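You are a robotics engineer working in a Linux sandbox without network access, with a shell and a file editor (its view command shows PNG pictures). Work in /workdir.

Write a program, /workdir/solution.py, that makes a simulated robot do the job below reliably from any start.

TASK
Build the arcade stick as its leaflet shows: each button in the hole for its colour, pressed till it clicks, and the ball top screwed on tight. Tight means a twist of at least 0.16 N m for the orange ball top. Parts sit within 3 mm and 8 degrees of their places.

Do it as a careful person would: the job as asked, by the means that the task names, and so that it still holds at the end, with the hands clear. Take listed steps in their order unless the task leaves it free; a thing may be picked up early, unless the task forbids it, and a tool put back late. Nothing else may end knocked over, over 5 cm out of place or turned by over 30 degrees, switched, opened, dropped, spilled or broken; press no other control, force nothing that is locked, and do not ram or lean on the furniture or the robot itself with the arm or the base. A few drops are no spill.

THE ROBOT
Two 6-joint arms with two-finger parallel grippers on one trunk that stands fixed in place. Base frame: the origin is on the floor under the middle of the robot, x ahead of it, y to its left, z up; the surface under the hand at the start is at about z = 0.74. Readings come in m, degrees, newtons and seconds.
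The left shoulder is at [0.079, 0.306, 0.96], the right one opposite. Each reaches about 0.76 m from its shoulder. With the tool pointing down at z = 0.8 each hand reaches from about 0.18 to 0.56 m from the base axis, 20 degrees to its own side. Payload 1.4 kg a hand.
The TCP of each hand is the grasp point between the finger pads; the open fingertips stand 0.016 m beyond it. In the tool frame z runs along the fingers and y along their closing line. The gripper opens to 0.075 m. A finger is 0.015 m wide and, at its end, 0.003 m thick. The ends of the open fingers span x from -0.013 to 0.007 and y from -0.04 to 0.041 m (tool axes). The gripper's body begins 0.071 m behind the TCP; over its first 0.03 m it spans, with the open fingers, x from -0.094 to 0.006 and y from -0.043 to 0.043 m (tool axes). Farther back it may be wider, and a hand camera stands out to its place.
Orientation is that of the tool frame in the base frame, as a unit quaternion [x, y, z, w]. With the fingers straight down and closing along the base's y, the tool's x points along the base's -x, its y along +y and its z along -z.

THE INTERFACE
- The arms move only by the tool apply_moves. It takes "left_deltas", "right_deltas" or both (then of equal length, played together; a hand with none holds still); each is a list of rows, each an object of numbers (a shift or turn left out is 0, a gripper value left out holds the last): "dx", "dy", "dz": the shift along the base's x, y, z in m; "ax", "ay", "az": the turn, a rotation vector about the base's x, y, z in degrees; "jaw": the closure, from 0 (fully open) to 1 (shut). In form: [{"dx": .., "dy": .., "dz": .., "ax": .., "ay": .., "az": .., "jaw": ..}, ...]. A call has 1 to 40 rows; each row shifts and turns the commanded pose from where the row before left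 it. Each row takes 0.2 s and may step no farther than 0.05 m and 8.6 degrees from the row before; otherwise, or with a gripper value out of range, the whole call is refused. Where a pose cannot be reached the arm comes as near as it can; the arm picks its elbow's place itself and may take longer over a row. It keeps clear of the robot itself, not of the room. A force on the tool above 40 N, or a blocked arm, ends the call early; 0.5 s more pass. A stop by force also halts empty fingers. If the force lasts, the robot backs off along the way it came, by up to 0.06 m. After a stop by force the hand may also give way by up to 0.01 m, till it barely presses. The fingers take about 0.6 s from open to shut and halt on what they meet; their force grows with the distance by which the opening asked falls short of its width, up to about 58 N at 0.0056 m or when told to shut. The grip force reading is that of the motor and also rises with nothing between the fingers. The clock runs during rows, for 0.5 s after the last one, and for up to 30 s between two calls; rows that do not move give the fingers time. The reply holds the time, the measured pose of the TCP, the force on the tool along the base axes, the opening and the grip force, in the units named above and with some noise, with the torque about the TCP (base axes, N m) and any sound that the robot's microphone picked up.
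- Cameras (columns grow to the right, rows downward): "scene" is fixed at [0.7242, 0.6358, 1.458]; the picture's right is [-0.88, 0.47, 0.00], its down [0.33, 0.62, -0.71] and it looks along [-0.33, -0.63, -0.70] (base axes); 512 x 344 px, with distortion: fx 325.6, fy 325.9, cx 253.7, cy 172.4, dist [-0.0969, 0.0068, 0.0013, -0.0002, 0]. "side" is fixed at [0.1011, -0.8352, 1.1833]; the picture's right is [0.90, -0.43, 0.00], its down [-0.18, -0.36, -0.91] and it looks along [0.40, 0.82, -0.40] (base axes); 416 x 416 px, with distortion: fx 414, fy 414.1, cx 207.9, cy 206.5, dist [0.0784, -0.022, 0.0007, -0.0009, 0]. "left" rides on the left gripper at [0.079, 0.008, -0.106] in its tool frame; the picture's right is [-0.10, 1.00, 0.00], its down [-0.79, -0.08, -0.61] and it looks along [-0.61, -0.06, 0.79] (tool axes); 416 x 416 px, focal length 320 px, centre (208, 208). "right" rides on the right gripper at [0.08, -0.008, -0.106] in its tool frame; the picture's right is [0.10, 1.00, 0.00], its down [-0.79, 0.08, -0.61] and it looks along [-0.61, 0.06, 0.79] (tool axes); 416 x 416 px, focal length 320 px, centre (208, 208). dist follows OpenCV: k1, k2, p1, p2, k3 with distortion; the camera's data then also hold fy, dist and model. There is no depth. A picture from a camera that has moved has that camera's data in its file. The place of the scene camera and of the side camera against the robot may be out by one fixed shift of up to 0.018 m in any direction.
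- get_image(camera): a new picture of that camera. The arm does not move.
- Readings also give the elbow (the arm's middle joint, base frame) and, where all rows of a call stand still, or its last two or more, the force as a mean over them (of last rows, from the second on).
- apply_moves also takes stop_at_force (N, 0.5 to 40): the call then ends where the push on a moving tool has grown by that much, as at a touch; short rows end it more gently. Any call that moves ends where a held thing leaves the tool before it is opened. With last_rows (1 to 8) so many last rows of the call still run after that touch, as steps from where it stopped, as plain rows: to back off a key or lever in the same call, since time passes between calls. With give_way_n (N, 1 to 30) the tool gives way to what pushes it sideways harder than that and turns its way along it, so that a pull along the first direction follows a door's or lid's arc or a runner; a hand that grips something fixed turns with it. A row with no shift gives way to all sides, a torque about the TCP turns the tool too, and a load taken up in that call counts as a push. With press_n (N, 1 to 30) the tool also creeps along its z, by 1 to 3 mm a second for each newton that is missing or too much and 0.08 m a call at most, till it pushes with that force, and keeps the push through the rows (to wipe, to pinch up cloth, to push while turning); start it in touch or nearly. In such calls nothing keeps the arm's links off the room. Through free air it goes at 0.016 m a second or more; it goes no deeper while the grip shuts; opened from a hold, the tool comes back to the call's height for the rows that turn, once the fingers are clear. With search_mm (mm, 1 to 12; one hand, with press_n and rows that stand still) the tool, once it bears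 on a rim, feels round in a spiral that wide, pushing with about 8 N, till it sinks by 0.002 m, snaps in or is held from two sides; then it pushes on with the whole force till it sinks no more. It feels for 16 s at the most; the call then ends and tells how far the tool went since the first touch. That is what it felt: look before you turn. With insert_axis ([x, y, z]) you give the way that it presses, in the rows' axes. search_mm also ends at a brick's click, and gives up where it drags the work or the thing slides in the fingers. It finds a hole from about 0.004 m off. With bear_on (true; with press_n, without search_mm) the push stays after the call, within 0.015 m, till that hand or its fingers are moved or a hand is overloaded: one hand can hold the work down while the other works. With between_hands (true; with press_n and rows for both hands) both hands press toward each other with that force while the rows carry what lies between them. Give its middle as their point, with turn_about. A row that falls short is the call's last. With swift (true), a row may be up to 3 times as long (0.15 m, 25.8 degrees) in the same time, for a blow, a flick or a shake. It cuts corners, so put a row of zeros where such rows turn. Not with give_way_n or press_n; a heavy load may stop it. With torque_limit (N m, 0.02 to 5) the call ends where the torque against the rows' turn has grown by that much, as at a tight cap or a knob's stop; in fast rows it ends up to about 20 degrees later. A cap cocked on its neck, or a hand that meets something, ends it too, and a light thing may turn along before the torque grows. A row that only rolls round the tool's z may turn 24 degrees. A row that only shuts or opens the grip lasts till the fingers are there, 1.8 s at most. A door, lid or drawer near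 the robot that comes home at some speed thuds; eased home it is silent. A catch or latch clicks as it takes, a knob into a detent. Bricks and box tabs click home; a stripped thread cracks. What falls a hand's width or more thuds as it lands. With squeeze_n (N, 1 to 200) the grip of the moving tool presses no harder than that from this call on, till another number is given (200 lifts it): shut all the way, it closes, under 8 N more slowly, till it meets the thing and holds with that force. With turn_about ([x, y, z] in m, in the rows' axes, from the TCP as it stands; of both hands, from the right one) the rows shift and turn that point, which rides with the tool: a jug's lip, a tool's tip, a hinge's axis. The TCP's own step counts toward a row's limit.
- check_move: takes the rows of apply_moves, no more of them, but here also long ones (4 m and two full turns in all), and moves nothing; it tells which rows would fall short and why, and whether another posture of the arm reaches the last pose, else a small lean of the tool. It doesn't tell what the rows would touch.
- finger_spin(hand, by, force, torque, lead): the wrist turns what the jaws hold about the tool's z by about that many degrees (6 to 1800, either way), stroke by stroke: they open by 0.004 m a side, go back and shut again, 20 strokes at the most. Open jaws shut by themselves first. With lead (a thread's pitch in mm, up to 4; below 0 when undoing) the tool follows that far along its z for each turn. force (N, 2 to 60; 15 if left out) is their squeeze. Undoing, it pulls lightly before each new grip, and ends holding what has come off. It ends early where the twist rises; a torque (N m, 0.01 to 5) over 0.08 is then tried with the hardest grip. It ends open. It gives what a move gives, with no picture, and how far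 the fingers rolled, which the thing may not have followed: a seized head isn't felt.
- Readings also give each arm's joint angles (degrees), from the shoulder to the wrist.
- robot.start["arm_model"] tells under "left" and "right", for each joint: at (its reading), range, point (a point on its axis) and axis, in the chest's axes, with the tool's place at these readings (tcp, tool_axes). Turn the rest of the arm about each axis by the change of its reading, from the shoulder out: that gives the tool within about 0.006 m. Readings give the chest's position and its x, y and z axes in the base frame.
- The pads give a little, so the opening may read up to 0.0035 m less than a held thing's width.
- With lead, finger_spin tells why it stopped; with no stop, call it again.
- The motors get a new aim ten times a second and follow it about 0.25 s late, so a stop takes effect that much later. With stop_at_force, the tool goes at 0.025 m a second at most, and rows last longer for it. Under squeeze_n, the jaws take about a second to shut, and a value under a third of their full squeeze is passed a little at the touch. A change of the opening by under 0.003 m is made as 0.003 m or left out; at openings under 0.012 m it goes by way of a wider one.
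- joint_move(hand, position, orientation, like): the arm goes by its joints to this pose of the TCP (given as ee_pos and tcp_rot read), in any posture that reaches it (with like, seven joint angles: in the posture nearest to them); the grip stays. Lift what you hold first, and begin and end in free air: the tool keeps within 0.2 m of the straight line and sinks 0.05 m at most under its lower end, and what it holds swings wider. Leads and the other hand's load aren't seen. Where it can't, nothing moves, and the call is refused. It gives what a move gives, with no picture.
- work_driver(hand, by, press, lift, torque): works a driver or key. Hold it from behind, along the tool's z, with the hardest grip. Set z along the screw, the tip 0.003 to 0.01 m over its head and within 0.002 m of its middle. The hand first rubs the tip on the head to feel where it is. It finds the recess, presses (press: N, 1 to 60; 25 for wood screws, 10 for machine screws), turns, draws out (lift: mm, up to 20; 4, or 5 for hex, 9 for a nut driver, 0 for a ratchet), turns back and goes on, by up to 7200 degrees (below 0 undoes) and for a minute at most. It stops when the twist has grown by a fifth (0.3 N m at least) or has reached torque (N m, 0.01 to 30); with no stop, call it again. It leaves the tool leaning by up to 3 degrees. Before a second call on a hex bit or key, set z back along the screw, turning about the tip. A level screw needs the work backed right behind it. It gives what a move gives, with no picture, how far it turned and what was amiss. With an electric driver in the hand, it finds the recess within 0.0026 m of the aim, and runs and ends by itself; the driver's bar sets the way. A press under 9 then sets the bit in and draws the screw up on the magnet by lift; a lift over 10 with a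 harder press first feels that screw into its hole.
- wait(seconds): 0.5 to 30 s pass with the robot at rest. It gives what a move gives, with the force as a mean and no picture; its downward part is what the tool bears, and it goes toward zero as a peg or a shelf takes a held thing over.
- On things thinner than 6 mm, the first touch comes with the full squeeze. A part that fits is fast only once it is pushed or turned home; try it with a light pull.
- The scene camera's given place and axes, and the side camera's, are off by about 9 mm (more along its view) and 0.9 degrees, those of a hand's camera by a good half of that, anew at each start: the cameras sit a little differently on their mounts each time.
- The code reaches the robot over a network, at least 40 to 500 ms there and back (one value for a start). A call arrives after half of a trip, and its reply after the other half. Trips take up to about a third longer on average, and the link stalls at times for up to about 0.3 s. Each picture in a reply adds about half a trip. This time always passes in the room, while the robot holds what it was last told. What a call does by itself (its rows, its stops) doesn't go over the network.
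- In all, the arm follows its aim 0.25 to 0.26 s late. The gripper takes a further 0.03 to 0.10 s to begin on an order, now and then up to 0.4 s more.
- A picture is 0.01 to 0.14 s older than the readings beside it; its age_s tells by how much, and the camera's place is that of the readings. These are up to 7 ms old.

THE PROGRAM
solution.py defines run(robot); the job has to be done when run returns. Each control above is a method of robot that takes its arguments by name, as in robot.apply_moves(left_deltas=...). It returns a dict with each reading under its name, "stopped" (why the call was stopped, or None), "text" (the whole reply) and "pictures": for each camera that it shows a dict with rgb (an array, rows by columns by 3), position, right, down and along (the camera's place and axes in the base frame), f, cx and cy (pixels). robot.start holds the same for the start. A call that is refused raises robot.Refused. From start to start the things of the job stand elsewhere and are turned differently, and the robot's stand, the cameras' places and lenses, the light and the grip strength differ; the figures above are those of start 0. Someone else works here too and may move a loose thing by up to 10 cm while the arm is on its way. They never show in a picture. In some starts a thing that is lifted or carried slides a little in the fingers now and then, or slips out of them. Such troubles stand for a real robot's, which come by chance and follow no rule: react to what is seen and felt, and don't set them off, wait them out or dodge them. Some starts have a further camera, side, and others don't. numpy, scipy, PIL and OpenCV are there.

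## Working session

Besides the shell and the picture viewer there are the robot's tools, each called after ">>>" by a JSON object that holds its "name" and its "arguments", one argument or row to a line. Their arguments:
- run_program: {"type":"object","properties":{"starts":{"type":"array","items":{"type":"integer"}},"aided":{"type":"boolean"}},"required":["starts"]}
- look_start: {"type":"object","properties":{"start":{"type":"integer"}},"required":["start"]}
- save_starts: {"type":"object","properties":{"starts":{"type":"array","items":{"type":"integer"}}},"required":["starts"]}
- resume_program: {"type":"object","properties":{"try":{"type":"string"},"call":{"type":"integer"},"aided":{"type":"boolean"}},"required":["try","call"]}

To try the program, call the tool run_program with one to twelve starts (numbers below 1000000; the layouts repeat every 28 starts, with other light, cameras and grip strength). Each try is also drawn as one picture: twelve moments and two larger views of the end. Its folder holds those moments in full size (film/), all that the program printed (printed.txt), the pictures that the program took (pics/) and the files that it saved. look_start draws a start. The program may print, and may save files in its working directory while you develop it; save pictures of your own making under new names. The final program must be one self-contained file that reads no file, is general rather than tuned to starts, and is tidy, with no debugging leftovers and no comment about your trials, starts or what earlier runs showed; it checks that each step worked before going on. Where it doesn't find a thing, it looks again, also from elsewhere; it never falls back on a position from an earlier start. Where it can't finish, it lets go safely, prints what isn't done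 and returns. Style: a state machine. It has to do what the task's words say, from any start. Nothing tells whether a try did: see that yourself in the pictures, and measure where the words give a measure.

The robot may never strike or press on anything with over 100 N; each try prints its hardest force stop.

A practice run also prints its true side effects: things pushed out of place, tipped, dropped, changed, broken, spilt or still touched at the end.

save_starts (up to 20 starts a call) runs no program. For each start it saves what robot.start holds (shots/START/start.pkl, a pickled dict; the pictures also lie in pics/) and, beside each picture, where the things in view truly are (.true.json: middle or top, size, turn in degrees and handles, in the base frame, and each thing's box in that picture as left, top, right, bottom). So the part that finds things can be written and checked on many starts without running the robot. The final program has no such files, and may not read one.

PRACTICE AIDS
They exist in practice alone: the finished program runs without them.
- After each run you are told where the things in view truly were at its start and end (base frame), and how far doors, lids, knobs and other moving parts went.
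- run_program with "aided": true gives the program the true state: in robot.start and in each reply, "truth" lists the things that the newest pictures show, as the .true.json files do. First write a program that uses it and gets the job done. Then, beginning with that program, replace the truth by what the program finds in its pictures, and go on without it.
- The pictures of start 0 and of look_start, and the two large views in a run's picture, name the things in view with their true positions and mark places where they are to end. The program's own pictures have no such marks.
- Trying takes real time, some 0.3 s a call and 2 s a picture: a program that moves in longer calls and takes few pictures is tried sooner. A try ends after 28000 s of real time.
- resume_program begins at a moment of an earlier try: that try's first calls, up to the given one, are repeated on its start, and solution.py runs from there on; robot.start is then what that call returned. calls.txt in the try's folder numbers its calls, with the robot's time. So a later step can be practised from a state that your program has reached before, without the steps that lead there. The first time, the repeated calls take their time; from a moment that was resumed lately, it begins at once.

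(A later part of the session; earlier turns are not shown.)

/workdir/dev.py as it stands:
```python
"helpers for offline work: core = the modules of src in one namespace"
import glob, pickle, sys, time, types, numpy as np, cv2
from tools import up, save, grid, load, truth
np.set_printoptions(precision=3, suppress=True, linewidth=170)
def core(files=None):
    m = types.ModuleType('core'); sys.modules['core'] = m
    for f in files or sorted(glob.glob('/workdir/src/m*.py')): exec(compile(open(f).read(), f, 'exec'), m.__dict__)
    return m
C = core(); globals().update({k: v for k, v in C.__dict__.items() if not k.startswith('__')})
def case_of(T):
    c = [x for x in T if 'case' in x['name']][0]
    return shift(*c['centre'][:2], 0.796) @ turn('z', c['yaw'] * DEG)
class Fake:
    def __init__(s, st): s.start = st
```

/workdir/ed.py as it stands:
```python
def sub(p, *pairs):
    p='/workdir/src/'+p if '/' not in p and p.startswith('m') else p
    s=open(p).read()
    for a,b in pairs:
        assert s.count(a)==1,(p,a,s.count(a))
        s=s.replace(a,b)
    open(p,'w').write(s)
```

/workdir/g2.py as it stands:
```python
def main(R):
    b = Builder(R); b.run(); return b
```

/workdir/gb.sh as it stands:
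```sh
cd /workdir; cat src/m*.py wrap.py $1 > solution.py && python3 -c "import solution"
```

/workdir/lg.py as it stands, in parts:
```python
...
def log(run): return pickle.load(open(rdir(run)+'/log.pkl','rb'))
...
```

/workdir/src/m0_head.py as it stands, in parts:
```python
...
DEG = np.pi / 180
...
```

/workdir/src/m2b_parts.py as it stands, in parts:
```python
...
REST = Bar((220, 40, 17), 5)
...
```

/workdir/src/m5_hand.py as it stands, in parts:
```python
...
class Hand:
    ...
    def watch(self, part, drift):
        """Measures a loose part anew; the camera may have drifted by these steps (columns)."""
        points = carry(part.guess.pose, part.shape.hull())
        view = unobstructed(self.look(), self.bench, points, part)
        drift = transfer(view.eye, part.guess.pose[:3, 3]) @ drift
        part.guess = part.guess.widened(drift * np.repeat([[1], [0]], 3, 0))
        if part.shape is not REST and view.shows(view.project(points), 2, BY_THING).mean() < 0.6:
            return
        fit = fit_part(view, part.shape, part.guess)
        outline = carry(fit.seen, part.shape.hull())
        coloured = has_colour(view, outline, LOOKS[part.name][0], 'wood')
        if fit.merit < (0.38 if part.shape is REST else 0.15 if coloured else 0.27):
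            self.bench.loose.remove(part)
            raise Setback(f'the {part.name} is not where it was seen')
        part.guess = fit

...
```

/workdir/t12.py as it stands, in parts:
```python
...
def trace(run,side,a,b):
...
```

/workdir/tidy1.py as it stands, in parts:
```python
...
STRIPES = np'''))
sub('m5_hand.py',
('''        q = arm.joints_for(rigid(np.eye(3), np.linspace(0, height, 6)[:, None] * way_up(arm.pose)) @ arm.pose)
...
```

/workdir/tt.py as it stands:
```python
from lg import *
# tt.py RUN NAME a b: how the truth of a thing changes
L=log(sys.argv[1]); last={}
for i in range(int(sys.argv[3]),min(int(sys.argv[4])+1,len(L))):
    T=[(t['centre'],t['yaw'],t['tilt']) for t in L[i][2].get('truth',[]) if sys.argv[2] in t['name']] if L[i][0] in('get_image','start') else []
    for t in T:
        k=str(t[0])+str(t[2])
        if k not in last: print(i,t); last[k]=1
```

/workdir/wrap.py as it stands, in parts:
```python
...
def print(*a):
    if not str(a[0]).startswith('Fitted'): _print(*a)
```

```bash
cd /workdir && for d in runs/04[4-9]_* runs/05*; do grep -H "pick.*not where it was seen" $d/trace.txt | sed 's/runs.//; s/.trace.txt//' | cut -c1-150; done 2>/dev/null | awk '{n=0; for(i=1;i<=NF;i++) if($i ~ /^[0-9.-]+\/[0-9.]+$/) n++; if(n>1) print}' ; python3 lg.py fits 051_start244 510 571
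```

```text
045_start152:95-102 pick 8s 0.32/0.6 0.27/1.0 SETBACK the white button is not where it was seen
046_start165:460-468 pick 8s 0.71/0.9 0.61/3.1 0.29/3.4 SETBACK the ball top is not where it was seen
046_start165:490-500 pick 6s 0.75/1.0 0.58/3.7 0.60/5.6 0.31/3.0 0.30/3.2 SETBACK the ball top is not where it was seen
046_start165:521-527 pick 6s 0.73/1.4 0.62/3.8 0.31/4.5 SETBACK the ball top is not where it was seen
046_start165:549-558 pick 6s 0.70/0.8 0.60/2.9 0.45/5.0 0.16/3.3 SETBACK the ball top is not where it was seen
046_start165:580-587 pick 5s 0.73/1.0 0.61/3.4 0.32/4.2 SETBACK the ball top is not where it was seen
046_start165:609-618 pick 6s 0.69/1.2 0.63/3.6 0.33/3.5 0.30/3.6 SETBACK the ball top is not where it was seen
046_start181:429-439 pick 4s 0.52/1.0 0.42/2.5 0.26/1.9 0.28/1.3 0.24/2.8 SETBACK the yellow button is not where it was seen
046_start187:95-101 pick 8s 0.34/1.6 -0.04/1.6 SETBACK the white button is not where it was seen
046_start189:123-127 pick 2s 0.75/0.2 -0.11/0.4 SETBACK the purple button is not where it was seen
048_start185:194-200 pick 5s 0.32/3.2 -0.01/1.0 SETBACK the green button is not where it was seen
051_start244:510-516 pick 4s 0.61/2.0 0.59/1.1 0.39/2.5 SETBACK the palm rest is not where it was seen
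051_start244:536-542 pick 3s 0.57/1.8 0.51/0.4 0.38/1.4 SETBACK the palm rest is not where it was seen
```

View /workdir/v/a.png

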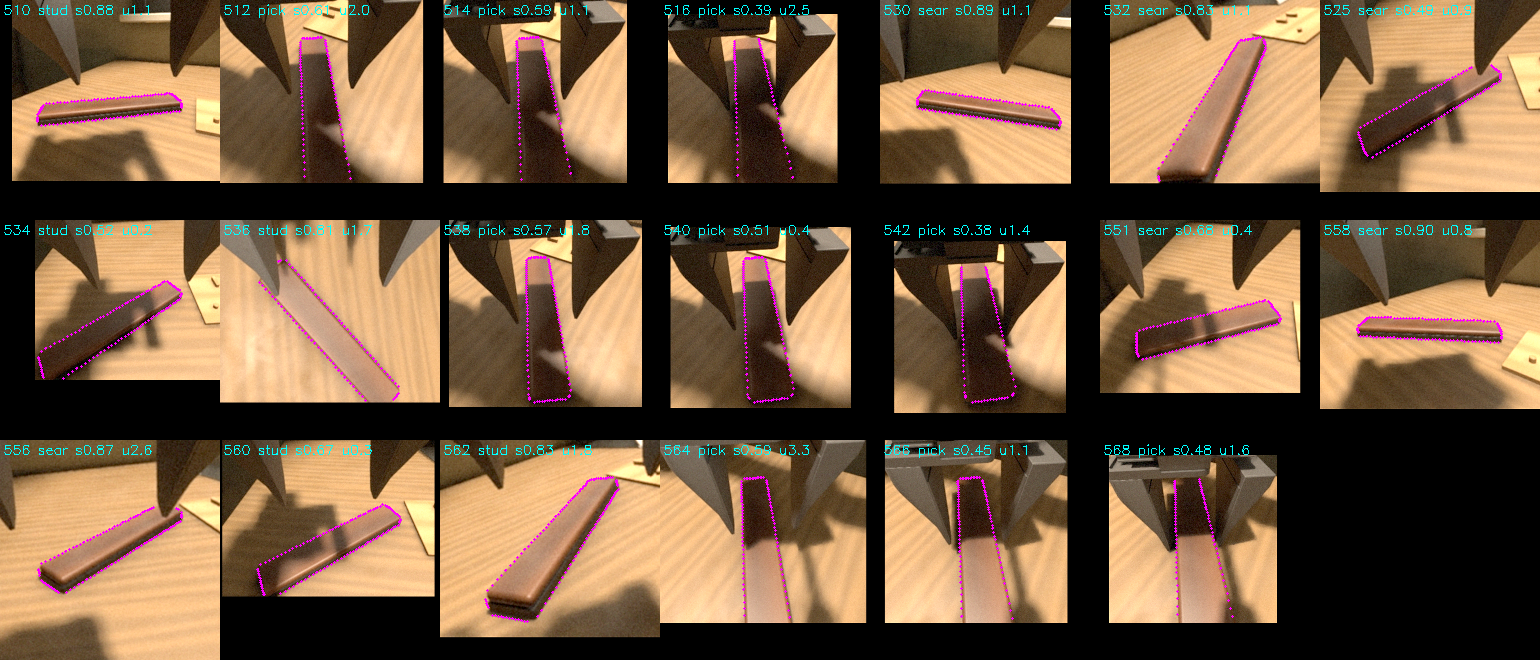

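```bash
cd /workdir && grep -H "palm rest is not where" runs/0*/trace.txt | sed 's/runs.//; s/.trace.txt//' | cut -c1-150; cat > t126.py <<'E'
import glob,re,numpy as np
first=[];later=[]
for f in sorted(glob.glob('runs/0[45]*/trace.txt')):
    cur=None
    for l in open(f):
        if '===' in l: cur=l.split('===')[1].strip()
        if cur and cur.startswith('palm') and re.match(r'\d+-\d+ pick',l):
            s=[(float(a),float(b)) for a,b in re.findall(r'(-?\d\.\d+)/(\d+\.\d)',l)]
            if s: first.append(s[0][0]); later+= [x[0] for x in s[1:]]
print(np.sort(first)[:20],len(first)); print(np.sort(later)[:20],len(later))
E
python3 t126.py; grep -n "def merit" -A4 src/m*.py
```

```text
030_start5:623-627 study 3s  SETBACK the palm rest is not where it was seen
031_start14:880-880 study 0s  SETBACK the palm rest is not where it was seen
031_start14:1178-1178 study 0s  SETBACK the palm rest is not where it was seen
031_start14:1269-1269 study 0s  SETBACK the palm rest is not where it was seen
031_start16:530-536 pick 6s 0.68/1.8 0.70/1.5 0.62/5.6 SETBACK the palm rest is not where it was seen
036_start64:626-630 study 3s 0.33/0.4 0.44/1.4 SETBACK the palm rest is not where it was seen
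036_start64:654-658 study 3s 0.45/2.6 -0.05/0.7 SETBACK the palm rest is not where it was seen
036_start64:866-869 pick 2s 0.05/0.6 SETBACK the palm rest is not where it was seen
036_start64:978-981 pick 2s 0.25/1.0 SETBACK the palm rest is not where it was seen
036_start64:1088-1090 pick 1s 0.10/2.1 SETBACK the palm rest is not where it was seen
036_start64:1113-1117 study 3s 0.52/1.8 0.16/2.0 SETBACK the palm rest is not where it was seen
036_start64:1145-1149 pick 3s 0.40/0.5 0.28/1.0 SETBACK the palm rest is not where it was seen
036_start64:1175-1179 study 3s 0.53/2.2 0.14/0.7 SETBACK the palm rest is not where it was seen
038_start97:568-574 pick 6s 0.47/1.3 0.09/0.8 SETBACK the palm rest is not where it was seen
046_start175:565-567 pick 2s -0.02/0.7 SETBACK the palm rest is not where it was seen
051_start240:522-524 pick 3s 0.05/2.6 SETBACK the palm rest is not where it was seen
051_start244:510-516 pick 4s 0.61/2.0 0.59/1.1 0.39/2.5 SETBACK the palm rest is not where it was seen
051_start244:536-542 pick 3s 0.57/1.8 0.51/0.4 0.38/1.4 SETBACK the palm rest is not where it was seen
[-0.02  0.05  0.41  0.5   0.51  0.52  0.53  0.56  0.56  0.57  0.58  0.58
  0.59  0.6   0.61  0.62  0.62  0.63  0.63  0.64] 86
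[0.38 0.39 0.41 0.45 0.46 0.46 0.47 0.47 0.48 0.49 0.49 0.5  0.5  0.5
 0.51 0.51 0.51 0.52 0.52 0.52] 198
src/m2_see.py:154:    def merit(self):
src/m2_see.py-155-        return self.score - 0.004 * self.surprise ** 2
src/m2_see.py-156-
src/m2_see.py-157-
src/m2_see.py-158-def fit_model(views, guess, find_edges, reaches, start=None, bias=np.zeros((6, 0))):
--
src/m4b_find.py:299:    def merit(yaw):
src/m4b_find.py-300-        board = foot @ turn('z', yaw) @ shift(y=-RAILS_PLACE)
src/m4b_find.py-301-        doubt = transfer(foot[:3, 3], board[:3, 3]) @ columns(MM, MM, 0, 0, 0, 3 * DEG)
src/m4b_find.py-302-        fits = [fit_part(view, BOARD, Guess(board, doubt), draws=3) for view in views]
src/m4b_find.py-303-        return sum(fit.merit for fit in fits), np.mean([
```

```bash
cd /workdir && python3 - <<'E'
from ed import sub
sub('m5_hand.py', ("(0.38 if part.shape is REST else","(0.3 if part.shape is REST else"))
E
sh gb.sh g2.py; for r in 236 238 239; do python3 tt.py 051_start$r "small white" 0 130; done; python3 tt.py 051_start241 ball 0 420
```

```text
0 ([0.647, -0.087, 0.756], 28.0, 0)
102 ([0.583, -0.027, 0.756], 28.0, 0)
0 ([0.625, -0.285, 0.756], -31.0, 0)
101 ([0.636, -0.226, 0.756], -28.0, 0)
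106 ([0.642, -0.192, 0.756], -28.0, 0)
0 ([0.687, 0.295, 0.756], -118.0, 0)
100 ([0.736, 0.282, 0.756], -112.0, 0)
0 ([0.66, -0.004, 0.756], 125.0, 0)
405 ([0.661, 0.049, 0.756], 119.0, 0)
```

>>> {"name": "run_program", "arguments": {
  "starts": [245,246,247,248,249,250,251,252,253,254,255,256],
  "aided": true
}}

```text
start 245: the program ran to its end; ended at 1346 s after 597 calls; force stops 0; side effects: none; picture: runs/052_start245/film.png
truly, at the start (base frame, m): grey arcade stick case middle [0.365, 0.374, 0.789], turned -41.0 degrees; black shaft cover middle [0.314, 0.648, 0.755], turned -115.0 degrees; white dust washer middle [0.213, 0.618, 0.755], turned -21.0 degrees; wooden palm rest middle [0.168, 0.795, 0.748], turned 38.0 degrees; red arcade button middle [0.535, 0.258, 0.756], turned -37.0 degrees; yellow arcade button middle [0.158, 0.465, 0.756], turned -17.0 degrees; green arcade button middle [0.234, 0.234, 0.756], turned -64.0 degrees; blue arcade button middle [0.432, 0.117, 0.756], turned -94.0 degrees; green arcade button middle [-0.02, 0.569, 0.756], turned -46.0 degrees; blue arcade button middle [0.479, 0.474, 0.756], turned -63.0 degrees; red arcade button middle [0.599, 0.296, 0.756], turned -5.0 degrees; yellow arcade button middle [0.181, 0.309, 0.756], turned 46.0 degrees; small white arcade button middle [0.519, 0.077, 0.756], turned -131.0 degrees; small purple arcade button middle [0.419, 0.56, 0.756], turned 179.0 degrees; orange ball top middle [0.292, 0.552, 0.757], turned 124.0 degrees; lever parts board middle [0.203, 0.592, 0.747], turned -21.0 degrees
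truly, at the end (base frame, m): grey arcade stick case middle [0.381, 0.382, 0.789], turned -48.0 degrees; black shaft cover middle [0.328, 0.462, 0.811], turned -134.0 degrees; white dust washer middle [0.328, 0.462, 0.797], turned 14.0 degrees; wooden palm rest middle [0.326, 0.332, 0.804], turned -48.0 degrees; red arcade button middle [0.394, 0.401, 0.791], turned -82.0 degrees; yellow arcade button middle [0.449, 0.284, 0.791], turned -169.0 degrees; green arcade button middle [0.458, 0.348, 0.791], turned 0.0 degrees; blue arcade button middle [0.4, 0.35, 0.791], turned -57.0 degrees; green arcade button middle [0.363, 0.372, 0.791], turned -139.0 degrees; blue arcade button middle [0.48, 0.313, 0.791], turned -111.0 degrees; red arcade button middle [0.427, 0.32, 0.791], turned 1.0 degrees; yellow arcade button middle [0.431, 0.378, 0.791], turned 17.0 degrees; small white arcade button middle [0.354, 0.526, 0.791], turned -175.0 degrees; small purple arcade button middle [0.398, 0.478, 0.791], turned 107.0 degrees; orange ball top middle [0.328, 0.462, 0.845], turned 50.0 degrees; lever parts board middle [0.203, 0.592, 0.747], turned -21.0 degrees
The arcade stick is built.
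calls 595 clock 1345 real 679 MB [194] setbacks {} off: []; worst of the rest 1.6 [[49.0], [49.0], [50.0]]

start 246: the program ran to its end; ended at 1611 s after 641 calls; force stops 0; side effects: none; picture: runs/052_start246/film.png
truly, at the start (base frame, m): grey arcade stick case middle [0.431, -0.095, 0.789], turned 168.0 degrees; black shaft cover middle [0.536, 0.124, 0.755], turned 136.0 degrees; white dust washer middle [0.658, 0.168, 0.755], turned -90.0 degrees; wooden palm rest middle [0.54, 0.283, 0.748], turned -5.0 degrees; red arcade button middle [0.599, -0.319, 0.756], turned 115.0 degrees; yellow arcade button middle [0.411, 0.2, 0.756], turned 0.0 degrees; green arcade button middle [0.571, -0.419, 0.756], turned 141.0 degrees; blue arcade button middle [0.472, -0.401, 0.756], turned 105.0 degrees; green arcade button middle [0.401, 0.074, 0.756], turned -11.0 degrees; blue arcade button middle [0.44, -0.332, 0.756], turned -156.0 degrees; red arcade button middle [0.664, -0.152, 0.756], turned -119.0 degrees; yellow arcade button middle [0.562, 0.371, 0.756], turned -74.0 degrees; small white arcade button middle [0.53, -0.29, 0.756], turned 110.0 degrees; small purple arcade button middle [0.383, 0.274, 0.756], turned 46.0 degrees; orange ball top middle [0.669, -0.018, 0.756], turned -2.0 degrees; black pickup middle [0.48, -0.54, 0.757], turned -90.0 degrees
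truly, at the end (base frame, m): grey arcade stick case middle [0.415, -0.073, 0.789], turned 174.0 degrees; black shaft cover middle [0.507, -0.097, 0.811], turned 106.0 degrees; white dust washer middle [0.507, -0.096, 0.797], turned -126.0 degrees; wooden palm rest middle [0.423, 0.001, 0.804], turned -6.0 degrees; red arcade button middle [0.339, -0.057, 0.791], turned 154.0 degrees; yellow arcade button middle [0.375, -0.103, 0.791], turned -21.0 degrees; green arcade button middle [0.422, -0.053, 0.791], turned 92.0 degrees; blue arcade button middle [0.38, -0.061, 0.791], turned 158.0 degrees; green arcade button middle [0.335, -0.098, 0.791], turned -102.0 degrees; blue arcade button middle [0.295, -0.086, 0.791], turned -123.0 degrees; red arcade button middle [0.417, -0.095, 0.791], turned -119.0 degrees; yellow arcade button middle [0.299, -0.044, 0.791], turned 123.0 degrees; small white arcade button middle [0.531, -0.163, 0.791], turned -165.0 degrees; small purple arcade button middle [0.466, -0.156, 0.791], turned -65.0 degrees; orange ball top middle [0.508, -0.098, 0.845], turned 66.0 degrees; black pickup middle [0.48, -0.54, 0.757], turned -90.0 degrees
The arcade stick is built.
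calls 639 clock 1610 real 775 MB [195] setbacks {} off: []; worst of the rest 2.1 [[65.0], [65.0], [66.0]]

start 247: the program ran to its end; ended at 1220 s after 541 calls; force stops 0; side effects: none; picture: runs/052_start247/film.png
truly, at the start (base frame, m): grey arcade stick case middle [0.437, -0.033, 0.789], turned -4.0 degrees; black shaft cover middle [0.659, -0.061, 0.755], turned 84.0 degrees; white dust washer middle [0.621, 0.175, 0.755], turned -88.0 degrees; wooden palm rest middle [0.402, 0.367, 0.748], turned 67.0 degrees; red arcade button middle [0.234, -0.259, 0.756], turned -32.0 degrees; yellow arcade button middle [0.223, 0.044, 0.756], turned -123.0 degrees; green arcade button middle [0.436, -0.268, 0.756], turned 103.0 degrees; blue arcade button middle [0.679, -0.293, 0.756], turned -145.0 degrees; green arcade button middle [0.474, 0.182, 0.756], turned -81.0 degrees; blue arcade button middle [0.491, -0.184, 0.756], turned -64.0 degrees; red arcade button middle [0.561, -0.355, 0.756], turned -63.0 degrees; yellow arcade button middle [0.344, 0.15, 0.756], turned 93.0 degrees; small white arcade button middle [0.638, -0.108, 0.756], turned 127.0 degrees; small purple arcade button middle [0.436, 0.12, 0.756], turned -12.0 degrees; orange ball top middle [0.61, 0.315, 0.756], turned -29.0 degrees; black pickup middle [0.48, -0.54, 0.757], turned -90.0 degrees
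truly, at the end (base frame, m): grey arcade stick case middle [0.437, -0.033, 0.789], turned -4.0 degrees; black shaft cover middle [0.343, -0.012, 0.811], turned 79.0 degrees; white dust washer middle [0.342, -0.013, 0.797], turned 175.0 degrees; wooden palm rest middle [0.431, -0.107, 0.804], turned -4.0 degrees; red arcade button middle [0.433, -0.011, 0.791], turned 9.0 degrees; yellow arcade button middle [0.553, -0.057, 0.791], turned -42.0 degrees; green arcade button middle [0.43, -0.053, 0.791], turned 144.0 degrees; blue arcade button middle [0.472, -0.043, 0.791], turned -107.0 degrees; green arcade button middle [0.516, -0.004, 0.791], turned -100.0 degrees; blue arcade button middle [0.556, -0.015, 0.791], turned -49.0 degrees; red arcade button middle [0.513, -0.046, 0.791], turned -21.0 degrees; yellow arcade button middle [0.475, -0.002, 0.791], turned -16.0 degrees; small white arcade button middle [0.317, 0.052, 0.791], turned -170.0 degrees; small purple arcade button middle [0.382, 0.048, 0.791], turned -41.0 degrees; orange ball top middle [0.343, -0.011, 0.845], turned -81.0 degrees; black pickup middle [0.48, -0.54, 0.757], turned -90.0 degrees
The arcade stick is built.
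calls 539 clock 1220 real 622 MB [195] setbacks {} off: []; worst of the rest 2.1 [[-81.0], [-80.0], [-81.0]]

start 248: the program ran to its end; ended at 1464 s after 601 calls; force stops 0; side effects: none; picture: runs/052_start248/film.png
truly, at the start (base frame, m): grey arcade stick case middle [0.512, -0.124, 0.789], turned -93.0 degrees; black shaft cover middle [0.518, 0.265, 0.755], turned -85.0 degrees; white dust washer middle [0.633, 0.125, 0.755], turned -90.0 degrees; wooden palm rest middle [0.308, 0.196, 0.748], turned 142.0 degrees; red arcade button middle [0.674, -0.174, 0.756], turned -40.0 degrees; yellow arcade button middle [0.363, 0.004, 0.756], turned -47.0 degrees; green arcade button middle [0.25, -0.28, 0.756], turned -135.0 degrees; blue arcade button middle [0.562, -0.388, 0.756], turned -127.0 degrees; green arcade button middle [0.664, 0.234, 0.756], turned -90.0 degrees; blue arcade button middle [0.423, -0.442, 0.756], turned 173.0 degrees; red arcade button middle [0.359, -0.329, 0.756], turned 17.0 degrees; yellow arcade button middle [0.713, 0.095, 0.756], turned -149.0 degrees; small white arcade button middle [0.427, -0.371, 0.756], turned -147.0 degrees; small purple arcade button middle [0.662, -0.02, 0.756], turned 99.0 degrees; orange ball top middle [0.485, 0.146, 0.756], turned -37.0 degrees; black pickup middle [0.48, -0.59, 0.757], turned -90.0 degrees
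truly, at the end (base frame, m): grey arcade stick case middle [0.491, -0.147, 0.789], turned -85.0 degrees; black shaft cover middle [0.497, -0.05, 0.811], turned -118.0 degrees; white dust washer middle [0.497, -0.05, 0.797], turned -127.0 degrees; wooden palm rest middle [0.416, -0.153, 0.804], turned 95.0 degrees; red arcade button middle [0.512, -0.14, 0.791], turned -31.0 degrees; yellow arcade button middle [0.528, -0.18, 0.791], turned 127.0 degrees; green arcade button middle [0.531, -0.22, 0.791], turned 110.0 degrees; blue arcade button middle [0.527, -0.262, 0.791], turned -68.0 degrees; green arcade button middle [0.47, -0.144, 0.791], turned -129.0 degrees; blue arcade button middle [0.486, -0.183, 0.791], turned 172.0 degrees; red arcade button middle [0.49, -0.224, 0.791], turned 43.0 degrees; yellow arcade button middle [0.485, -0.266, 0.791], turned 138.0 degrees; small white arcade button middle [0.556, -0.015, 0.791], turned -87.0 degrees; small purple arcade button middle [0.562, -0.08, 0.791], turned 90.0 degrees; orange ball top middle [0.497, -0.051, 0.845], turned -53.0 degrees; black pickup middle [0.48, -0.59, 0.757], turned -90.0 degrees
Setback: the white button is not where it was seen.
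The arcade stick is built.
calls 599 clock 1463 real 701 MB [195] setbacks {0: 1} off: []; worst of the rest 1.4 [[-53.0], [-52.0], [-53.0]]

start 249: the program ran to its end; ended at 1452 s after 635 calls; force stops 0; side effects: none; picture: runs/052_start249/film.png
truly, at the start (base frame, m): grey arcade stick case middle [0.501, -0.023, 0.789], turned -92.0 degrees; black shaft cover middle [0.56, 0.187, 0.755], turned -111.0 degrees; white dust washer middle [0.677, 0.223, 0.755], turned -98.0 degrees; wooden palm rest middle [0.39, 0.383, 0.748], turned 95.0 degrees; red arcade button middle [0.681, -0.218, 0.756], turned 4.0 degrees; yellow arcade button middle [0.464, 0.365, 0.756], turned -42.0 degrees; green arcade button middle [0.541, -0.256, 0.756], turned -46.0 degrees; blue arcade button middle [0.687, -0.123, 0.756], turned 12.0 degrees; green arcade button middle [0.324, -0.05, 0.756], turned -84.0 degrees; blue arcade button middle [0.317, -0.18, 0.756], turned 173.0 degrees; red arcade button middle [0.414, -0.269, 0.756], turned 4.0 degrees; yellow arcade button middle [0.351, 0.17, 0.756], turned 47.0 degrees; small white arcade button middle [0.532, -0.373, 0.756], turned 164.0 degrees; small purple arcade button middle [0.55, 0.273, 0.756], turned -124.0 degrees; orange ball top middle [0.666, -0.015, 0.756], turned 51.0 degrees
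truly, at the end (base frame, m): grey arcade stick case middle [0.47, -0.013, 0.789], turned -80.0 degrees; black shaft cover middle [0.467, 0.083, 0.811], turned -109.0 degrees; white dust washer middle [0.467, 0.083, 0.797], turned -116.0 degrees; wooden palm rest middle [0.397, -0.026, 0.804], turned -80.0 degrees; red arcade button middle [0.49, -0.004, 0.791], turned 53.0 degrees; yellow arcade button middle [0.474, -0.132, 0.791], turned -86.0 degrees; green arcade button middle [0.516, -0.083, 0.791], turned -76.0 degrees; blue arcade button middle [0.516, -0.125, 0.791], turned 10.0 degrees; green arcade button middle [0.449, -0.011, 0.791], turned -2.0 degrees; blue arcade button middle [0.468, -0.05, 0.791], turned 113.0 degrees; red arcade button middle [0.475, -0.09, 0.791], turned -38.0 degrees; yellow arcade button middle [0.509, -0.042, 0.791], turned 50.0 degrees; small white arcade button middle [0.524, 0.124, 0.791], turned -142.0 degrees; small purple arcade button middle [0.535, 0.06, 0.791], turned -136.0 degrees; orange ball top middle [0.468, 0.083, 0.845], turned 28.0 degrees; black pickup middle [0.48, -0.49, 0.757], turned -90.0 degrees
Setback: the red button is not where it was seen.
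The arcade stick is built.
calls 633 clock 1451 real 749 MB [194] setbacks {2: 1} off: []; worst of the rest 1.4 [[26.0], [27.0], [28.0]]

start 250: the program ran to its end; ended at 1528 s after 597 calls; force stops 0; side effects: none; picture: runs/052_start250/film.png
truly, at the start (base frame, m): grey arcade stick case middle [0.465, -0.13, 0.789], turned -90.0 degrees; black shaft cover middle [0.321, -0.03, 0.755], turned 96.0 degrees; white dust washer middle [0.545, 0.15, 0.755], turned -92.0 degrees; wooden palm rest middle [0.526, 0.337, 0.748], turned -148.0 degrees; red arcade button middle [0.273, -0.182, 0.756], turned -26.0 degrees; yellow arcade button middle [0.678, 0.154, 0.756], turned -58.0 degrees; green arcade button middle [0.496, -0.341, 0.756], turned 151.0 degrees; blue arcade button middle [0.207, -0.208, 0.756], turned 172.0 degrees; green arcade button middle [0.269, 0.15, 0.756], turned 151.0 degrees; blue arcade button middle [0.635, -0.257, 0.756], turned -101.0 degrees; red arcade button middle [0.575, -0.478, 0.756], turned 97.0 degrees; yellow arcade button middle [0.423, 0.194, 0.756], turned 13.0 degrees; small white arcade button middle [0.437, -0.39, 0.756], turned -99.0 degrees; small purple arcade button middle [0.4, 0.076, 0.756], turned -172.0 degrees; orange ball top middle [0.602, 0.017, 0.756], turned 174.0 degrees; black pickup middle [0.43, -0.59, 0.757], turned -90.0 degrees
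truly, at the end (base frame, m): grey arcade stick case middle [0.452, -0.146, 0.789], turned -85.0 degrees; black shaft cover middle [0.458, -0.049, 0.811], turned 111.0 degrees; white dust washer middle [0.458, -0.049, 0.797], turned -144.0 degrees; wooden palm rest middle [0.378, -0.152, 0.804], turned 95.0 degrees; red arcade button middle [0.473, -0.139, 0.791], turned 40.0 degrees; yellow arcade button middle [0.489, -0.178, 0.791], turned -86.0 degrees; green arcade button middle [0.493, -0.219, 0.791], turned -134.0 degrees; blue arcade button middle [0.447, -0.182, 0.791], turned 101.0 degrees; green arcade button middle [0.431, -0.142, 0.791], turned -137.0 degrees; blue arcade button middle [0.488, -0.261, 0.791], turned -80.0 degrees; red arcade button middle [0.451, -0.223, 0.791], turned 165.0 degrees; yellow arcade button middle [0.447, -0.265, 0.791], turned -3.0 degrees; small white arcade button middle [0.517, -0.014, 0.791], turned -55.0 degrees; small purple arcade button middle [0.523, -0.079, 0.791], turned 158.0 degrees; orange ball top middle [0.458, -0.05, 0.845], turned 133.0 degrees; black pickup middle [0.43, -0.59, 0.757], turned -90.0 degrees
Setback: the white button is not where it was seen.
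Setback: the hand does not get at the ball top.
The arcade stick is built.
calls 595 clock 1527 real 720 MB [195] setbacks {0: 1, 12: 1} off: []; worst of the rest 1.4 [[133.0], [132.0], [133.0]]

start 251: the program ran to its end; ended at 1547 s after 590 calls; force stops 0; side effects: none; picture: runs/052_start251/film.png
truly, at the start (base frame, m): grey arcade stick case middle [0.529, -0.186, 0.789], turned 86.0 degrees; black shaft cover middle [0.389, 0.081, 0.755], turned 125.0 degrees; white dust washer middle [0.61, 0.089, 0.755], turned -87.0 degrees; wooden palm rest middle [0.479, 0.277, 0.748], turned 172.0 degrees; red arcade button middle [0.259, -0.35, 0.756], turned -15.0 degrees; yellow arcade button middle [0.263, 0.066, 0.756], turned 171.0 degrees; green arcade button middle [0.671, -0.418, 0.756], turned -58.0 degrees; blue arcade button middle [0.334, -0.233, 0.756], turned -176.0 degrees; green arcade button middle [0.32, 0.078, 0.756], turned 110.0 degrees; blue arcade button middle [0.473, -0.445, 0.756], turned -152.0 degrees; red arcade button middle [0.329, -0.163, 0.756], turned 161.0 degrees; yellow arcade button middle [0.297, 0.144, 0.756], turned 173.0 degrees; small white arcade button middle [0.392, -0.411, 0.756], turned -116.0 degrees; small purple arcade button middle [0.379, -0.107, 0.756], turned -38.0 degrees; orange ball top middle [0.376, -0.003, 0.756], turned -118.0 degrees; black pickup middle [0.43, -0.59, 0.757], turned -90.0 degrees
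truly, at the end (base frame, m): grey arcade stick case middle [0.503, -0.199, 0.789], turned 77.0 degrees; black shaft cover middle [0.467, -0.288, 0.811], turned 132.0 degrees; white dust washer middle [0.467, -0.288, 0.797], turned -91.0 degrees; wooden palm rest middle [0.576, -0.215, 0.804], turned -103.0 degrees; red arcade button middle [0.528, -0.125, 0.791], turned 116.0 degrees; yellow arcade button middle [0.478, -0.156, 0.791], turned -176.0 degrees; green arcade button middle [0.522, -0.208, 0.791], turned -46.0 degrees; blue arcade button middle [0.504, -0.078, 0.791], turned 93.0 degrees; green arcade button middle [0.487, -0.116, 0.791], turned 127.0 degrees; blue arcade button middle [0.519, -0.165, 0.791], turned -96.0 degrees; red arcade button middle [0.481, -0.199, 0.791], turned 134.0 degrees; yellow arcade button middle [0.545, -0.087, 0.791], turned 129.0 degrees; small white arcade button middle [0.401, -0.304, 0.791], turned -111.0 degrees; small purple arcade button middle [0.415, -0.241, 0.791], turned -117.0 degrees; orange ball top middle [0.468, -0.288, 0.845], turned -90.0 degrees; black pickup middle [0.43, -0.59, 0.757], turned -90.0 degrees
Setback: the ball top is not where it was seen.
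The arcade stick is built.
calls 588 clock 1546 real 712 MB [194] setbacks {12: 1} off: []; worst of the rest 1.4 [[-91.0], [-90.0], [-90.0]]

start 252: the program ran to its end; ended at 1304 s after 572 calls; force stops 0; side effects: none; picture: runs/052_start252/film.png
truly, at the start (base frame, m): grey arcade stick case middle [0.509, -0.104, 0.789], turned -93.0 degrees; black shaft cover middle [0.661, 0.073, 0.755], turned -107.0 degrees; white dust washer middle [0.583, 0.175, 0.755], turned -90.0 degrees; wooden palm rest middle [0.439, 0.281, 0.748], turned -1.0 degrees; red arcade button middle [0.356, -0.301, 0.756], turned 46.0 degrees; yellow arcade button middle [0.593, 0.372, 0.756], turned -7.0 degrees; green arcade button middle [0.417, -0.379, 0.756], turned -136.0 degrees; blue arcade button middle [0.417, -0.476, 0.756], turned 83.0 degrees; green arcade button middle [0.295, 0.099, 0.756], turned -25.0 degrees; blue arcade button middle [0.604, -0.377, 0.756], turned -157.0 degrees; red arcade button middle [0.512, -0.377, 0.756], turned -20.0 degrees; yellow arcade button middle [0.398, 0.125, 0.756], turned -175.0 degrees; small white arcade button middle [0.344, -0.201, 0.756], turned 179.0 degrees; small purple arcade button middle [0.748, 0.136, 0.756], turned -99.0 degrees; orange ball top middle [0.664, 0.144, 0.756], turned -2.0 degrees; lever parts board middle [0.555, 0.175, 0.747], turned -90.0 degrees
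truly, at the end (base frame, m): grey arcade stick case middle [0.508, -0.104, 0.789], turned -93.0 degrees; black shaft cover middle [0.528, -0.01, 0.811], turned -103.0 degrees; white dust washer middle [0.527, -0.01, 0.797], turned -51.0 degrees; wooden palm rest middle [0.434, -0.1, 0.804], turned -93.0 degrees; red arcade button middle [0.531, -0.1, 0.791], turned -23.0 degrees; yellow arcade button middle [0.486, -0.221, 0.791], turned -76.0 degrees; green arcade button middle [0.538, -0.183, 0.791], turned 161.0 degrees; blue arcade button middle [0.499, -0.14, 0.791], turned 63.0 degrees; green arcade button middle [0.489, -0.098, 0.791], turned -124.0 degrees; blue arcade button middle [0.528, -0.223, 0.791], turned -126.0 degrees; red arcade button middle [0.497, -0.181, 0.791], turned -55.0 degrees; yellow arcade button middle [0.541, -0.142, 0.791], turned -168.0 degrees; small white arcade button middle [0.591, 0.017, 0.791], turned -147.0 degrees; small purple arcade button middle [0.588, -0.048, 0.791], turned -109.0 degrees; orange ball top middle [0.528, -0.01, 0.845], turned -19.0 degrees; black pickup middle [0.43, -0.54, 0.757], turned -90.0 degrees
The arcade stick is built.
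calls 570 clock 1304 real 651 MB [194] setbacks {} off: []; worst of the rest 1.3 [[-20.0], [-19.0], [-19.0]]

start 253: the program ran to its end; ended at 1349 s after 542 calls; force stops 0; side effects: none; picture: runs/052_start253/film.png
truly, at the start (base frame, m): grey arcade stick case middle [0.45, -0.03, 0.789], turned -4.0 degrees; black shaft cover middle [0.453, 0.129, 0.755], turned -38.0 degrees; white dust washer middle [0.639, 0.304, 0.755], turned -85.0 degrees; wooden palm rest middle [0.576, 0.457, 0.748], turned -25.0 degrees; red arcade button middle [0.743, -0.131, 0.756], turned 16.0 degrees; yellow arcade button middle [0.292, 0.315, 0.756], turned -137.0 degrees; green arcade button middle [0.699, -0.284, 0.756], turned 48.0 degrees; blue arcade button middle [0.632, -0.176, 0.756], turned -20.0 degrees; green arcade button middle [0.487, 0.254, 0.756], turned -144.0 degrees; blue arcade button middle [0.214, -0.074, 0.756], turned 49.0 degrees; red arcade button middle [0.438, -0.211, 0.756], turned 159.0 degrees; yellow arcade button middle [0.314, 0.138, 0.756], turned -124.0 degrees; small white arcade button middle [0.546, -0.236, 0.756], turned 80.0 degrees; small purple arcade button middle [0.383, 0.118, 0.756], turned 53.0 degrees; orange ball top middle [0.531, 0.155, 0.756], turned -87.0 degrees; black pickup middle [0.48, -0.44, 0.757], turned -90.0 degrees
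truly, at the end (base frame, m): grey arcade stick case middle [0.45, -0.03, 0.789], turned -4.0 degrees; black shaft cover middle [0.355, -0.009, 0.811], turned -64.0 degrees; white dust washer middle [0.356, -0.009, 0.797], turned -138.0 degrees; wooden palm rest middle [0.444, -0.104, 0.804], turned -4.0 degrees; red arcade button middle [0.526, -0.043, 0.791], turned 36.0 degrees; yellow arcade button middle [0.566, -0.054, 0.791], turned -117.0 degrees; green arcade button middle [0.443, -0.05, 0.791], turned 80.0 degrees; blue arcade button middle [0.569, -0.012, 0.791], turned -18.0 degrees; green arcade button middle [0.529, -0.001, 0.791], turned -171.0 degrees; blue arcade button middle [0.485, -0.04, 0.791], turned -168.0 degrees; red arcade button middle [0.446, -0.008, 0.791], turned -100.0 degrees; yellow arcade button middle [0.488, 0.002, 0.791], turned -128.0 degrees; small white arcade button middle [0.33, 0.055, 0.791], turned 52.0 degrees; small purple arcade button middle [0.395, 0.051, 0.791], turned -31.0 degrees; orange ball top middle [0.356, -0.009, 0.845], turned -117.0 degrees; silver pickup middle [0.48, -0.515, 0.757], turned -90.0 degrees
The arcade stick is built.
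calls 540 clock 1349 real 661 MB [194] setbacks {} off: []; worst of the rest 1.5 [[-117.0], [-117.0], [-117.0]]

start 254: the program ran to its end; ended at 1466 s after 543 calls; force stops 0; side effects: none; picture: runs/052_start254/film.png
truly, at the start (base frame, m): grey arcade stick case middle [0.465, 0.02, 0.789], turned -90.0 degrees; black shaft cover middle [0.665, 0.272, 0.755], turned 22.0 degrees; white dust washer middle [0.514, 0.26, 0.755], turned -88.0 degrees; wooden palm rest middle [0.483, 0.377, 0.748], turned 2.0 degrees; red arcade button middle [0.335, -0.277, 0.756], turned 42.0 degrees; yellow arcade button middle [0.368, 0.486, 0.756], turned -35.0 degrees; green arcade button middle [0.396, -0.327, 0.756], turned 10.0 degrees; blue arcade button middle [0.515, -0.33, 0.756], turned 41.0 degrees; green arcade button middle [0.331, 0.221, 0.756], turned -71.0 degrees; blue arcade button middle [0.581, -0.225, 0.756], turned -51.0 degrees; red arcade button middle [0.525, -0.212, 0.756], turned 92.0 degrees; yellow arcade button middle [0.316, 0.35, 0.756], turned 179.0 degrees; small white arcade button middle [0.285, -0.033, 0.756], turned 20.0 degrees; small purple arcade button middle [0.319, 0.04, 0.756], turned 37.0 degrees; orange ball top middle [0.619, -0.097, 0.756], turned 27.0 degrees; lever parts board middle [0.486, 0.259, 0.747], turned -88.0 degrees
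truly, at the end (base frame, m): grey arcade stick case middle [0.465, 0.02, 0.789], turned -90.0 degrees; black shaft cover middle [0.481, 0.115, 0.811], turned 3.0 degrees; white dust washer middle [0.481, 0.114, 0.797], turned -4.0 degrees; wooden palm rest middle [0.391, 0.021, 0.804], turned -90.0 degrees; red arcade button middle [0.457, -0.057, 0.791], turned 85.0 degrees; yellow arcade button middle [0.449, -0.098, 0.791], turned -108.0 degrees; green arcade button middle [0.499, -0.057, 0.791], turned -47.0 degrees; blue arcade button middle [0.457, -0.016, 0.791], turned 11.0 degrees; green arcade button middle [0.445, 0.025, 0.791], turned -47.0 degrees; blue arcade button middle [0.491, -0.098, 0.791], turned 126.0 degrees; red arcade button middle [0.487, 0.025, 0.791], turned 118.0 degrees; yellow arcade button middle [0.499, -0.016, 0.791], turned 106.0 degrees; small white arcade button middle [0.542, 0.145, 0.791], turned 161.0 degrees; small purple arcade button middle [0.542, 0.08, 0.791], turned -123.0 degrees; orange ball top middle [0.48, 0.115, 0.845], turned 93.0 degrees; silver pickup middle [0.43, -0.515, 0.757], turned -90.0 degrees
The arcade stick is built.
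calls 541 clock 1464 real 656 MB [194] setbacks {} off: []; worst of the rest 1.4 [[93.0], [93.0], [93.0]]

start 255: the program ran to its end; ended at 1539 s after 601 calls; force stops 0; side effects: none; picture: runs/052_start255/film.png
truly, at the start (base frame, m): grey arcade stick case middle [0.465, -0.111, 0.789], turned -87.0 degrees; black shaft cover middle [0.392, 0.258, 0.755], turned -46.0 degrees; white dust washer middle [0.58, 0.165, 0.755], turned -91.0 degrees; wooden palm rest middle [0.424, 0.346, 0.748], turned 157.0 degrees; red arcade button middle [0.562, -0.352, 0.756], turned -134.0 degrees; yellow arcade button middle [0.309, -0.05, 0.756], turned -178.0 degrees; green arcade button middle [0.383, -0.392, 0.756], turned 171.0 degrees; blue arcade button middle [0.248, -0.11, 0.756], turned 20.0 degrees; green arcade button middle [0.682, 0.251, 0.756], turned 10.0 degrees; blue arcade button middle [0.304, -0.175, 0.756], turned -168.0 degrees; red arcade button middle [0.426, -0.317, 0.756], turned 73.0 degrees; yellow arcade button middle [0.661, 0.105, 0.756], turned 85.0 degrees; small white arcade button middle [0.623, -0.194, 0.756], turned -52.0 degrees; small purple arcade button middle [0.209, 0.091, 0.756], turned -44.0 degrees; orange ball top middle [0.352, 0.128, 0.756], turned -116.0 degrees; black pickup middle [0.43, -0.54, 0.757], turned -90.0 degrees
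truly, at the end (base frame, m): grey arcade stick case middle [0.465, -0.111, 0.789], turned -87.0 degrees; black shaft cover middle [0.475, -0.015, 0.811], turned 158.0 degrees; white dust washer middle [0.475, -0.016, 0.797], turned -116.0 degrees; wooden palm rest middle [0.391, -0.114, 0.804], turned 93.0 degrees; red arcade button middle [0.461, -0.188, 0.791], turned 9.0 degrees; yellow arcade button middle [0.501, -0.145, 0.791], turned 71.0 degrees; green arcade button middle [0.503, -0.186, 0.791], turned -116.0 degrees; blue arcade button middle [0.459, -0.147, 0.791], turned -51.0 degrees; green arcade button middle [0.445, -0.107, 0.791], turned -31.0 degrees; blue arcade button middle [0.497, -0.227, 0.791], turned 149.0 degrees; red arcade button middle [0.487, -0.104, 0.791], turned 54.0 degrees; yellow arcade button middle [0.456, -0.229, 0.791], turned 127.0 degrees; small white arcade button middle [0.535, 0.018, 0.791], turned -28.0 degrees; small purple arcade button middle [0.539, -0.047, 0.791], turned -159.0 degrees; orange ball top middle [0.475, -0.015, 0.845], turned -130.0 degrees; black pickup middle [0.43, -0.54, 0.757], turned -90.0 degrees
Setback: the left arm stopped in row 16 (left hand): the held thing left the tool; the commanded pose is now the measured one.
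Setback: the left arm stopped in row 6 (left hand): the held thing left the tool; the commanded pose is now the measured one.
The arcade stick is built.
calls 599 clock 1538 real 701 MB [195] setbacks {9: 1, 13: 1} off: []; worst of the rest 1.2 [[-131.0], [-130.0], [-130.0]]

start 256: the program ran to its end; ended at 1405 s after 555 calls; force stops 0; side effects: none; picture: runs/052_start256/film.png
truly, at the start (base frame, m): grey arcade stick case middle [0.368, -0.118, 0.789], turned 33.0 degrees; black shaft cover middle [0.446, 0.185, 0.755], turned -31.0 degrees; white dust washer middle [0.583, 0.175, 0.755], turned -90.0 degrees; wooden palm rest middle [0.316, 0.346, 0.748], turned 3.0 degrees; red arcade button middle [0.624, -0.3, 0.756], turned 53.0 degrees; yellow arcade button middle [0.649, 0.146, 0.756], turned 172.0 degrees; green arcade button middle [0.521, -0.363, 0.756], turned -68.0 degrees; blue arcade button middle [0.303, -0.376, 0.756], turned 128.0 degrees; green arcade button middle [0.505, 0.318, 0.756], turned -54.0 degrees; blue arcade button middle [0.427, -0.353, 0.756], turned 79.0 degrees; red arcade button middle [0.633, -0.152, 0.756], turned 35.0 degrees; yellow arcade button middle [0.433, 0.121, 0.756], turned -143.0 degrees; small white arcade button middle [0.369, -0.319, 0.756], turned -41.0 degrees; small purple arcade button middle [0.371, 0.085, 0.756], turned 139.0 degrees; orange ball top middle [0.185, 0.117, 0.756], turned 81.0 degrees; black pickup middle [0.43, -0.54, 0.757], turned -90.0 degrees
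truly, at the end (base frame, m): grey arcade stick case middle [0.368, -0.118, 0.789], turned 33.0 degrees; black shaft cover middle [0.28, -0.157, 0.811], turned 35.0 degrees; white dust washer middle [0.28, -0.157, 0.797], turned -158.0 degrees; wooden palm rest middle [0.407, -0.181, 0.804], turned 33.0 degrees; red arcade button middle [0.437, -0.084, 0.791], turned 43.0 degrees; yellow arcade button middle [0.476, -0.068, 0.791], turned 160.0 degrees; green arcade button middle [0.414, -0.048, 0.791], turned -20.0 degrees; blue arcade button middle [0.402, -0.106, 0.791], turned -136.0 degrees; green arcade button middle [0.374, -0.138, 0.791], turned -107.0 degrees; blue arcade button middle [0.453, -0.033, 0.791], turned 127.0 degrees; red arcade button middle [0.352, -0.103, 0.791], turned 58.0 degrees; yellow arcade button middle [0.38, -0.07, 0.791], turned -67.0 degrees; small white arcade button middle [0.221, -0.121, 0.791], turned 15.0 degrees; small purple arcade button middle [0.276, -0.086, 0.791], turned 80.0 degrees; orange ball top middle [0.279, -0.157, 0.845], turned 118.0 degrees; black pickup middle [0.43, -0.54, 0.757], turned -90.0 degrees
The arcade stick is built.
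calls 553 clock 1405 real 644 MB [194] setbacks {} off: []; worst of the rest 1.7 [[117.0], [117.0], [118.0]]
```

```bash
cd /workdir; grep -n "worst of" -B22 wrap.py | cut -c1-220 | tail -40; cat > t127.py <<'E'
from lg import *
import re
for run in sys.argv[1:]:
    L=log(run); out=[]
    for i,(n,k,r) in enumerate(L):
        if n=='apply_moves' and 'torque_limit' in k:
            h='left' if 'left_deltas' in k else 'right'
            before=L[i-1][2][h+'_ft_torque'][2]
            R0=Rotation.from_quat(L[i-1][2][h+'_tcp_rot']);R1=Rotation.from_quat(r[h+'_tcp_rot'])
            ang=(R1*R0.inv()).as_rotvec()[2]/DEG
            out.append(('%.0f'%ang)+('*(%.2f)'%(r[h+'_ft_torque'][2]) if r['stopped'] else ''))
    print(run[9:],' '.join(out))
E
OMP_NUM_THREADS=1 python3 t127.py $(ls runs | grep -E "^05[12]_")
```

```text
63-                s.bench.terrain = tr.key
64-            SNAPS[n0, name] = freeze(d); s.bench.terrain = tr
65-        out = ''
66-        try: return f(s)
67-        except Exception as e: out = 'SETBACK ' + str(e)[:150]; raise
68-        finally:
69-            if name == 'plan' and s.transfer and not out: out = '%s cost %.1f lean %.0f %s' % (s.transfer.arm.side, s.transfer.cost, 180 - tilt_of(s.transfer.take) / DEG, 'direct' if s.transfer.spot is None else 'spot
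70-            if name == 'choose' and s.bench.steps: out = '=== ' + s.step.name + ' ' + out
71-            if ROBOT.n() > n0 or out: TRACE.append('%d-%d %s %.0fs %s %s' % (n0, ROBOT.n(), name, time.time() - t0, ' '.join('%.2f/%.1f' % (x['score'], x['surprise']) for x in FITS[k0:][-6:]), out))
72-    setattr(Builder, name, g)
73-for n in 'look_around find_case calibrate take_stock choose study plan make_room pick hand_over put_aside bring inspect secure press screw tick_off recover reassess search finish'.split(): traced(n)
74-def verdict(b):
75-    T = b.link.call('get_image', camera='scene').get('truth')
76-    if not T: return 'no truth'
77-    if 'side' in ROBOT.start['pictures']: T = T + b.link.call('get_image', camera='side')['truth']
78-    c = next(t for t in T if 'case' in t['name']); case = shift(*c['centre'][:2], 0.796) @ turn('z', c['yaw'] * DEG); bad = []; worst = 0
79-    for st in STEPS:
80-        want = st.seat(case)[:3, 3] + st.shape.height / 2 * UP
81-        L = [(length(t['centre'] - want), t['tilt']) for t in T if name_of(t) == st.name]
82-        d, tilt = min(L, default=(9, 0))
83-        if d > 0.0032 or min(tilt, 180 - tilt) > 6: bad.append('%s %.0f/%d' % (st.name, d * 1e3, tilt))
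84-        else: worst = max(worst, d)
85:    return 'off: %s; worst of the rest %.1f' % (bad, worst * 1e3)
222 -156 -155 -155 -156 -156 -156 -155 -156 -156 -33*(-0.04) -1*(-0.11)
234 -155 -154 -155 -155 -155 -156 -155 -156 -155 -48*(-0.03) -1*(0.03) -2*(-0.17)
235 -107 -107 -107 -107 -107 -108 -108 -107 -107 -107 -107 -107 -107 -40*(-0.22) -4*(-0.15) -2*(-0.01)
236 -155 -155 -154 -154 -154 -154 -155 -155 -155 -43*(-0.03) -0*(-0.03) -0*(0.01)
237 -155 -155 -155 -155 -155 -155 -155 -155 -155 -50*(-0.02) -2*(-0.11) -2*(-0.09)
238 -156 -155 -155 -155 -155 -155 -155 -155 -155 -36*(-0.05) -1*(-0.13)
239 -155 -156 -156 -155 -155 -156 -155 -156 -155 -46*(-0.09) -2*(-0.01) -1*(0.03)
240 -156 -156 -155 -156 -156 -155 -155 -155 -156 -43*(-0.01) -0*(-0.11) -2*(-0.05)
241 -155 -155 -155 -155 -155 -155 -155 -156 -155 -39*(-0.16) -4*(0.00) -0*(0.02)
242 -155 -155 -155 -155 -155 -156 -155 -155 -155 -44*(-0.01) -2*(-0.17) -3*(-0.11)
243 -156 -156 -156 -156 -156 -156 -156 -156 -156 -37*(0.08) -1*(-0.07)
244 -151 -151 -152 -151 -152 -151 -152 -152 -152 -78*(-0.13) -2*(-0.16) -2*(-0.16)
245 -155 -155 -155 -155 -154 -155 -155 -155 -155 -46*(-0.02) -1*(0.00) -1*(-0.06)
246 -156 -155 -155 -155 -155 -156 -155 -155 -155 -47*(-0.04) -0*(-0.07) -1*(-0.07)
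247 -155 -155 -155 -154 -155 -155 -155 -155 -155 -48*(-0.04) -3*(-0.21) -4*(-0.11)
248 -136 -136 -136 -135 -136 -136 -136 -136 -136 -136 -76*(-0.07) -2*(-0.16) -3*(-0.10)
249 -156 -155 -156 -156 -155 -155 -155 -155 -156 -42*(0.09) -1*(-0.12) -2*(-0.20)
250 -155 -155 -155 -155 -155 -155 -155 -155 -155 -39*(-0.14) -3*(-0.10) -2*(-0.01)
251 -155 -156 -156 -156 -155 -155 -155 -155 -155 -46*(-0.04) -1*(-0.07) -2*(-0.11)
252 -112 -111 -112 -112 -112 -112 -112 -112 -112 -112 -112 -112 -100*(-0.06) -1*(-0.20) -2*(-0.16)
253 -155 -155 -155 -155 -155 -155 -155 -155 -155 -46*(-0.02) -1*(0.03) -1*(0.01)
254 -155 -155 -155 -156 -155 -155 -155 -155 -155 -45*(0.01) -1*(0.02) -1*(0.00)
255 -152 -152 -152 -152 -152 -152 -151 -152 -151 -75*(-0.02) -1*(0.01) -1*(-0.07)
256 -156 -156 -156 -155 -156 -155 -155 -156 -155 -44*(0.01) -1*(-0.07) -1*(-0.11)
```

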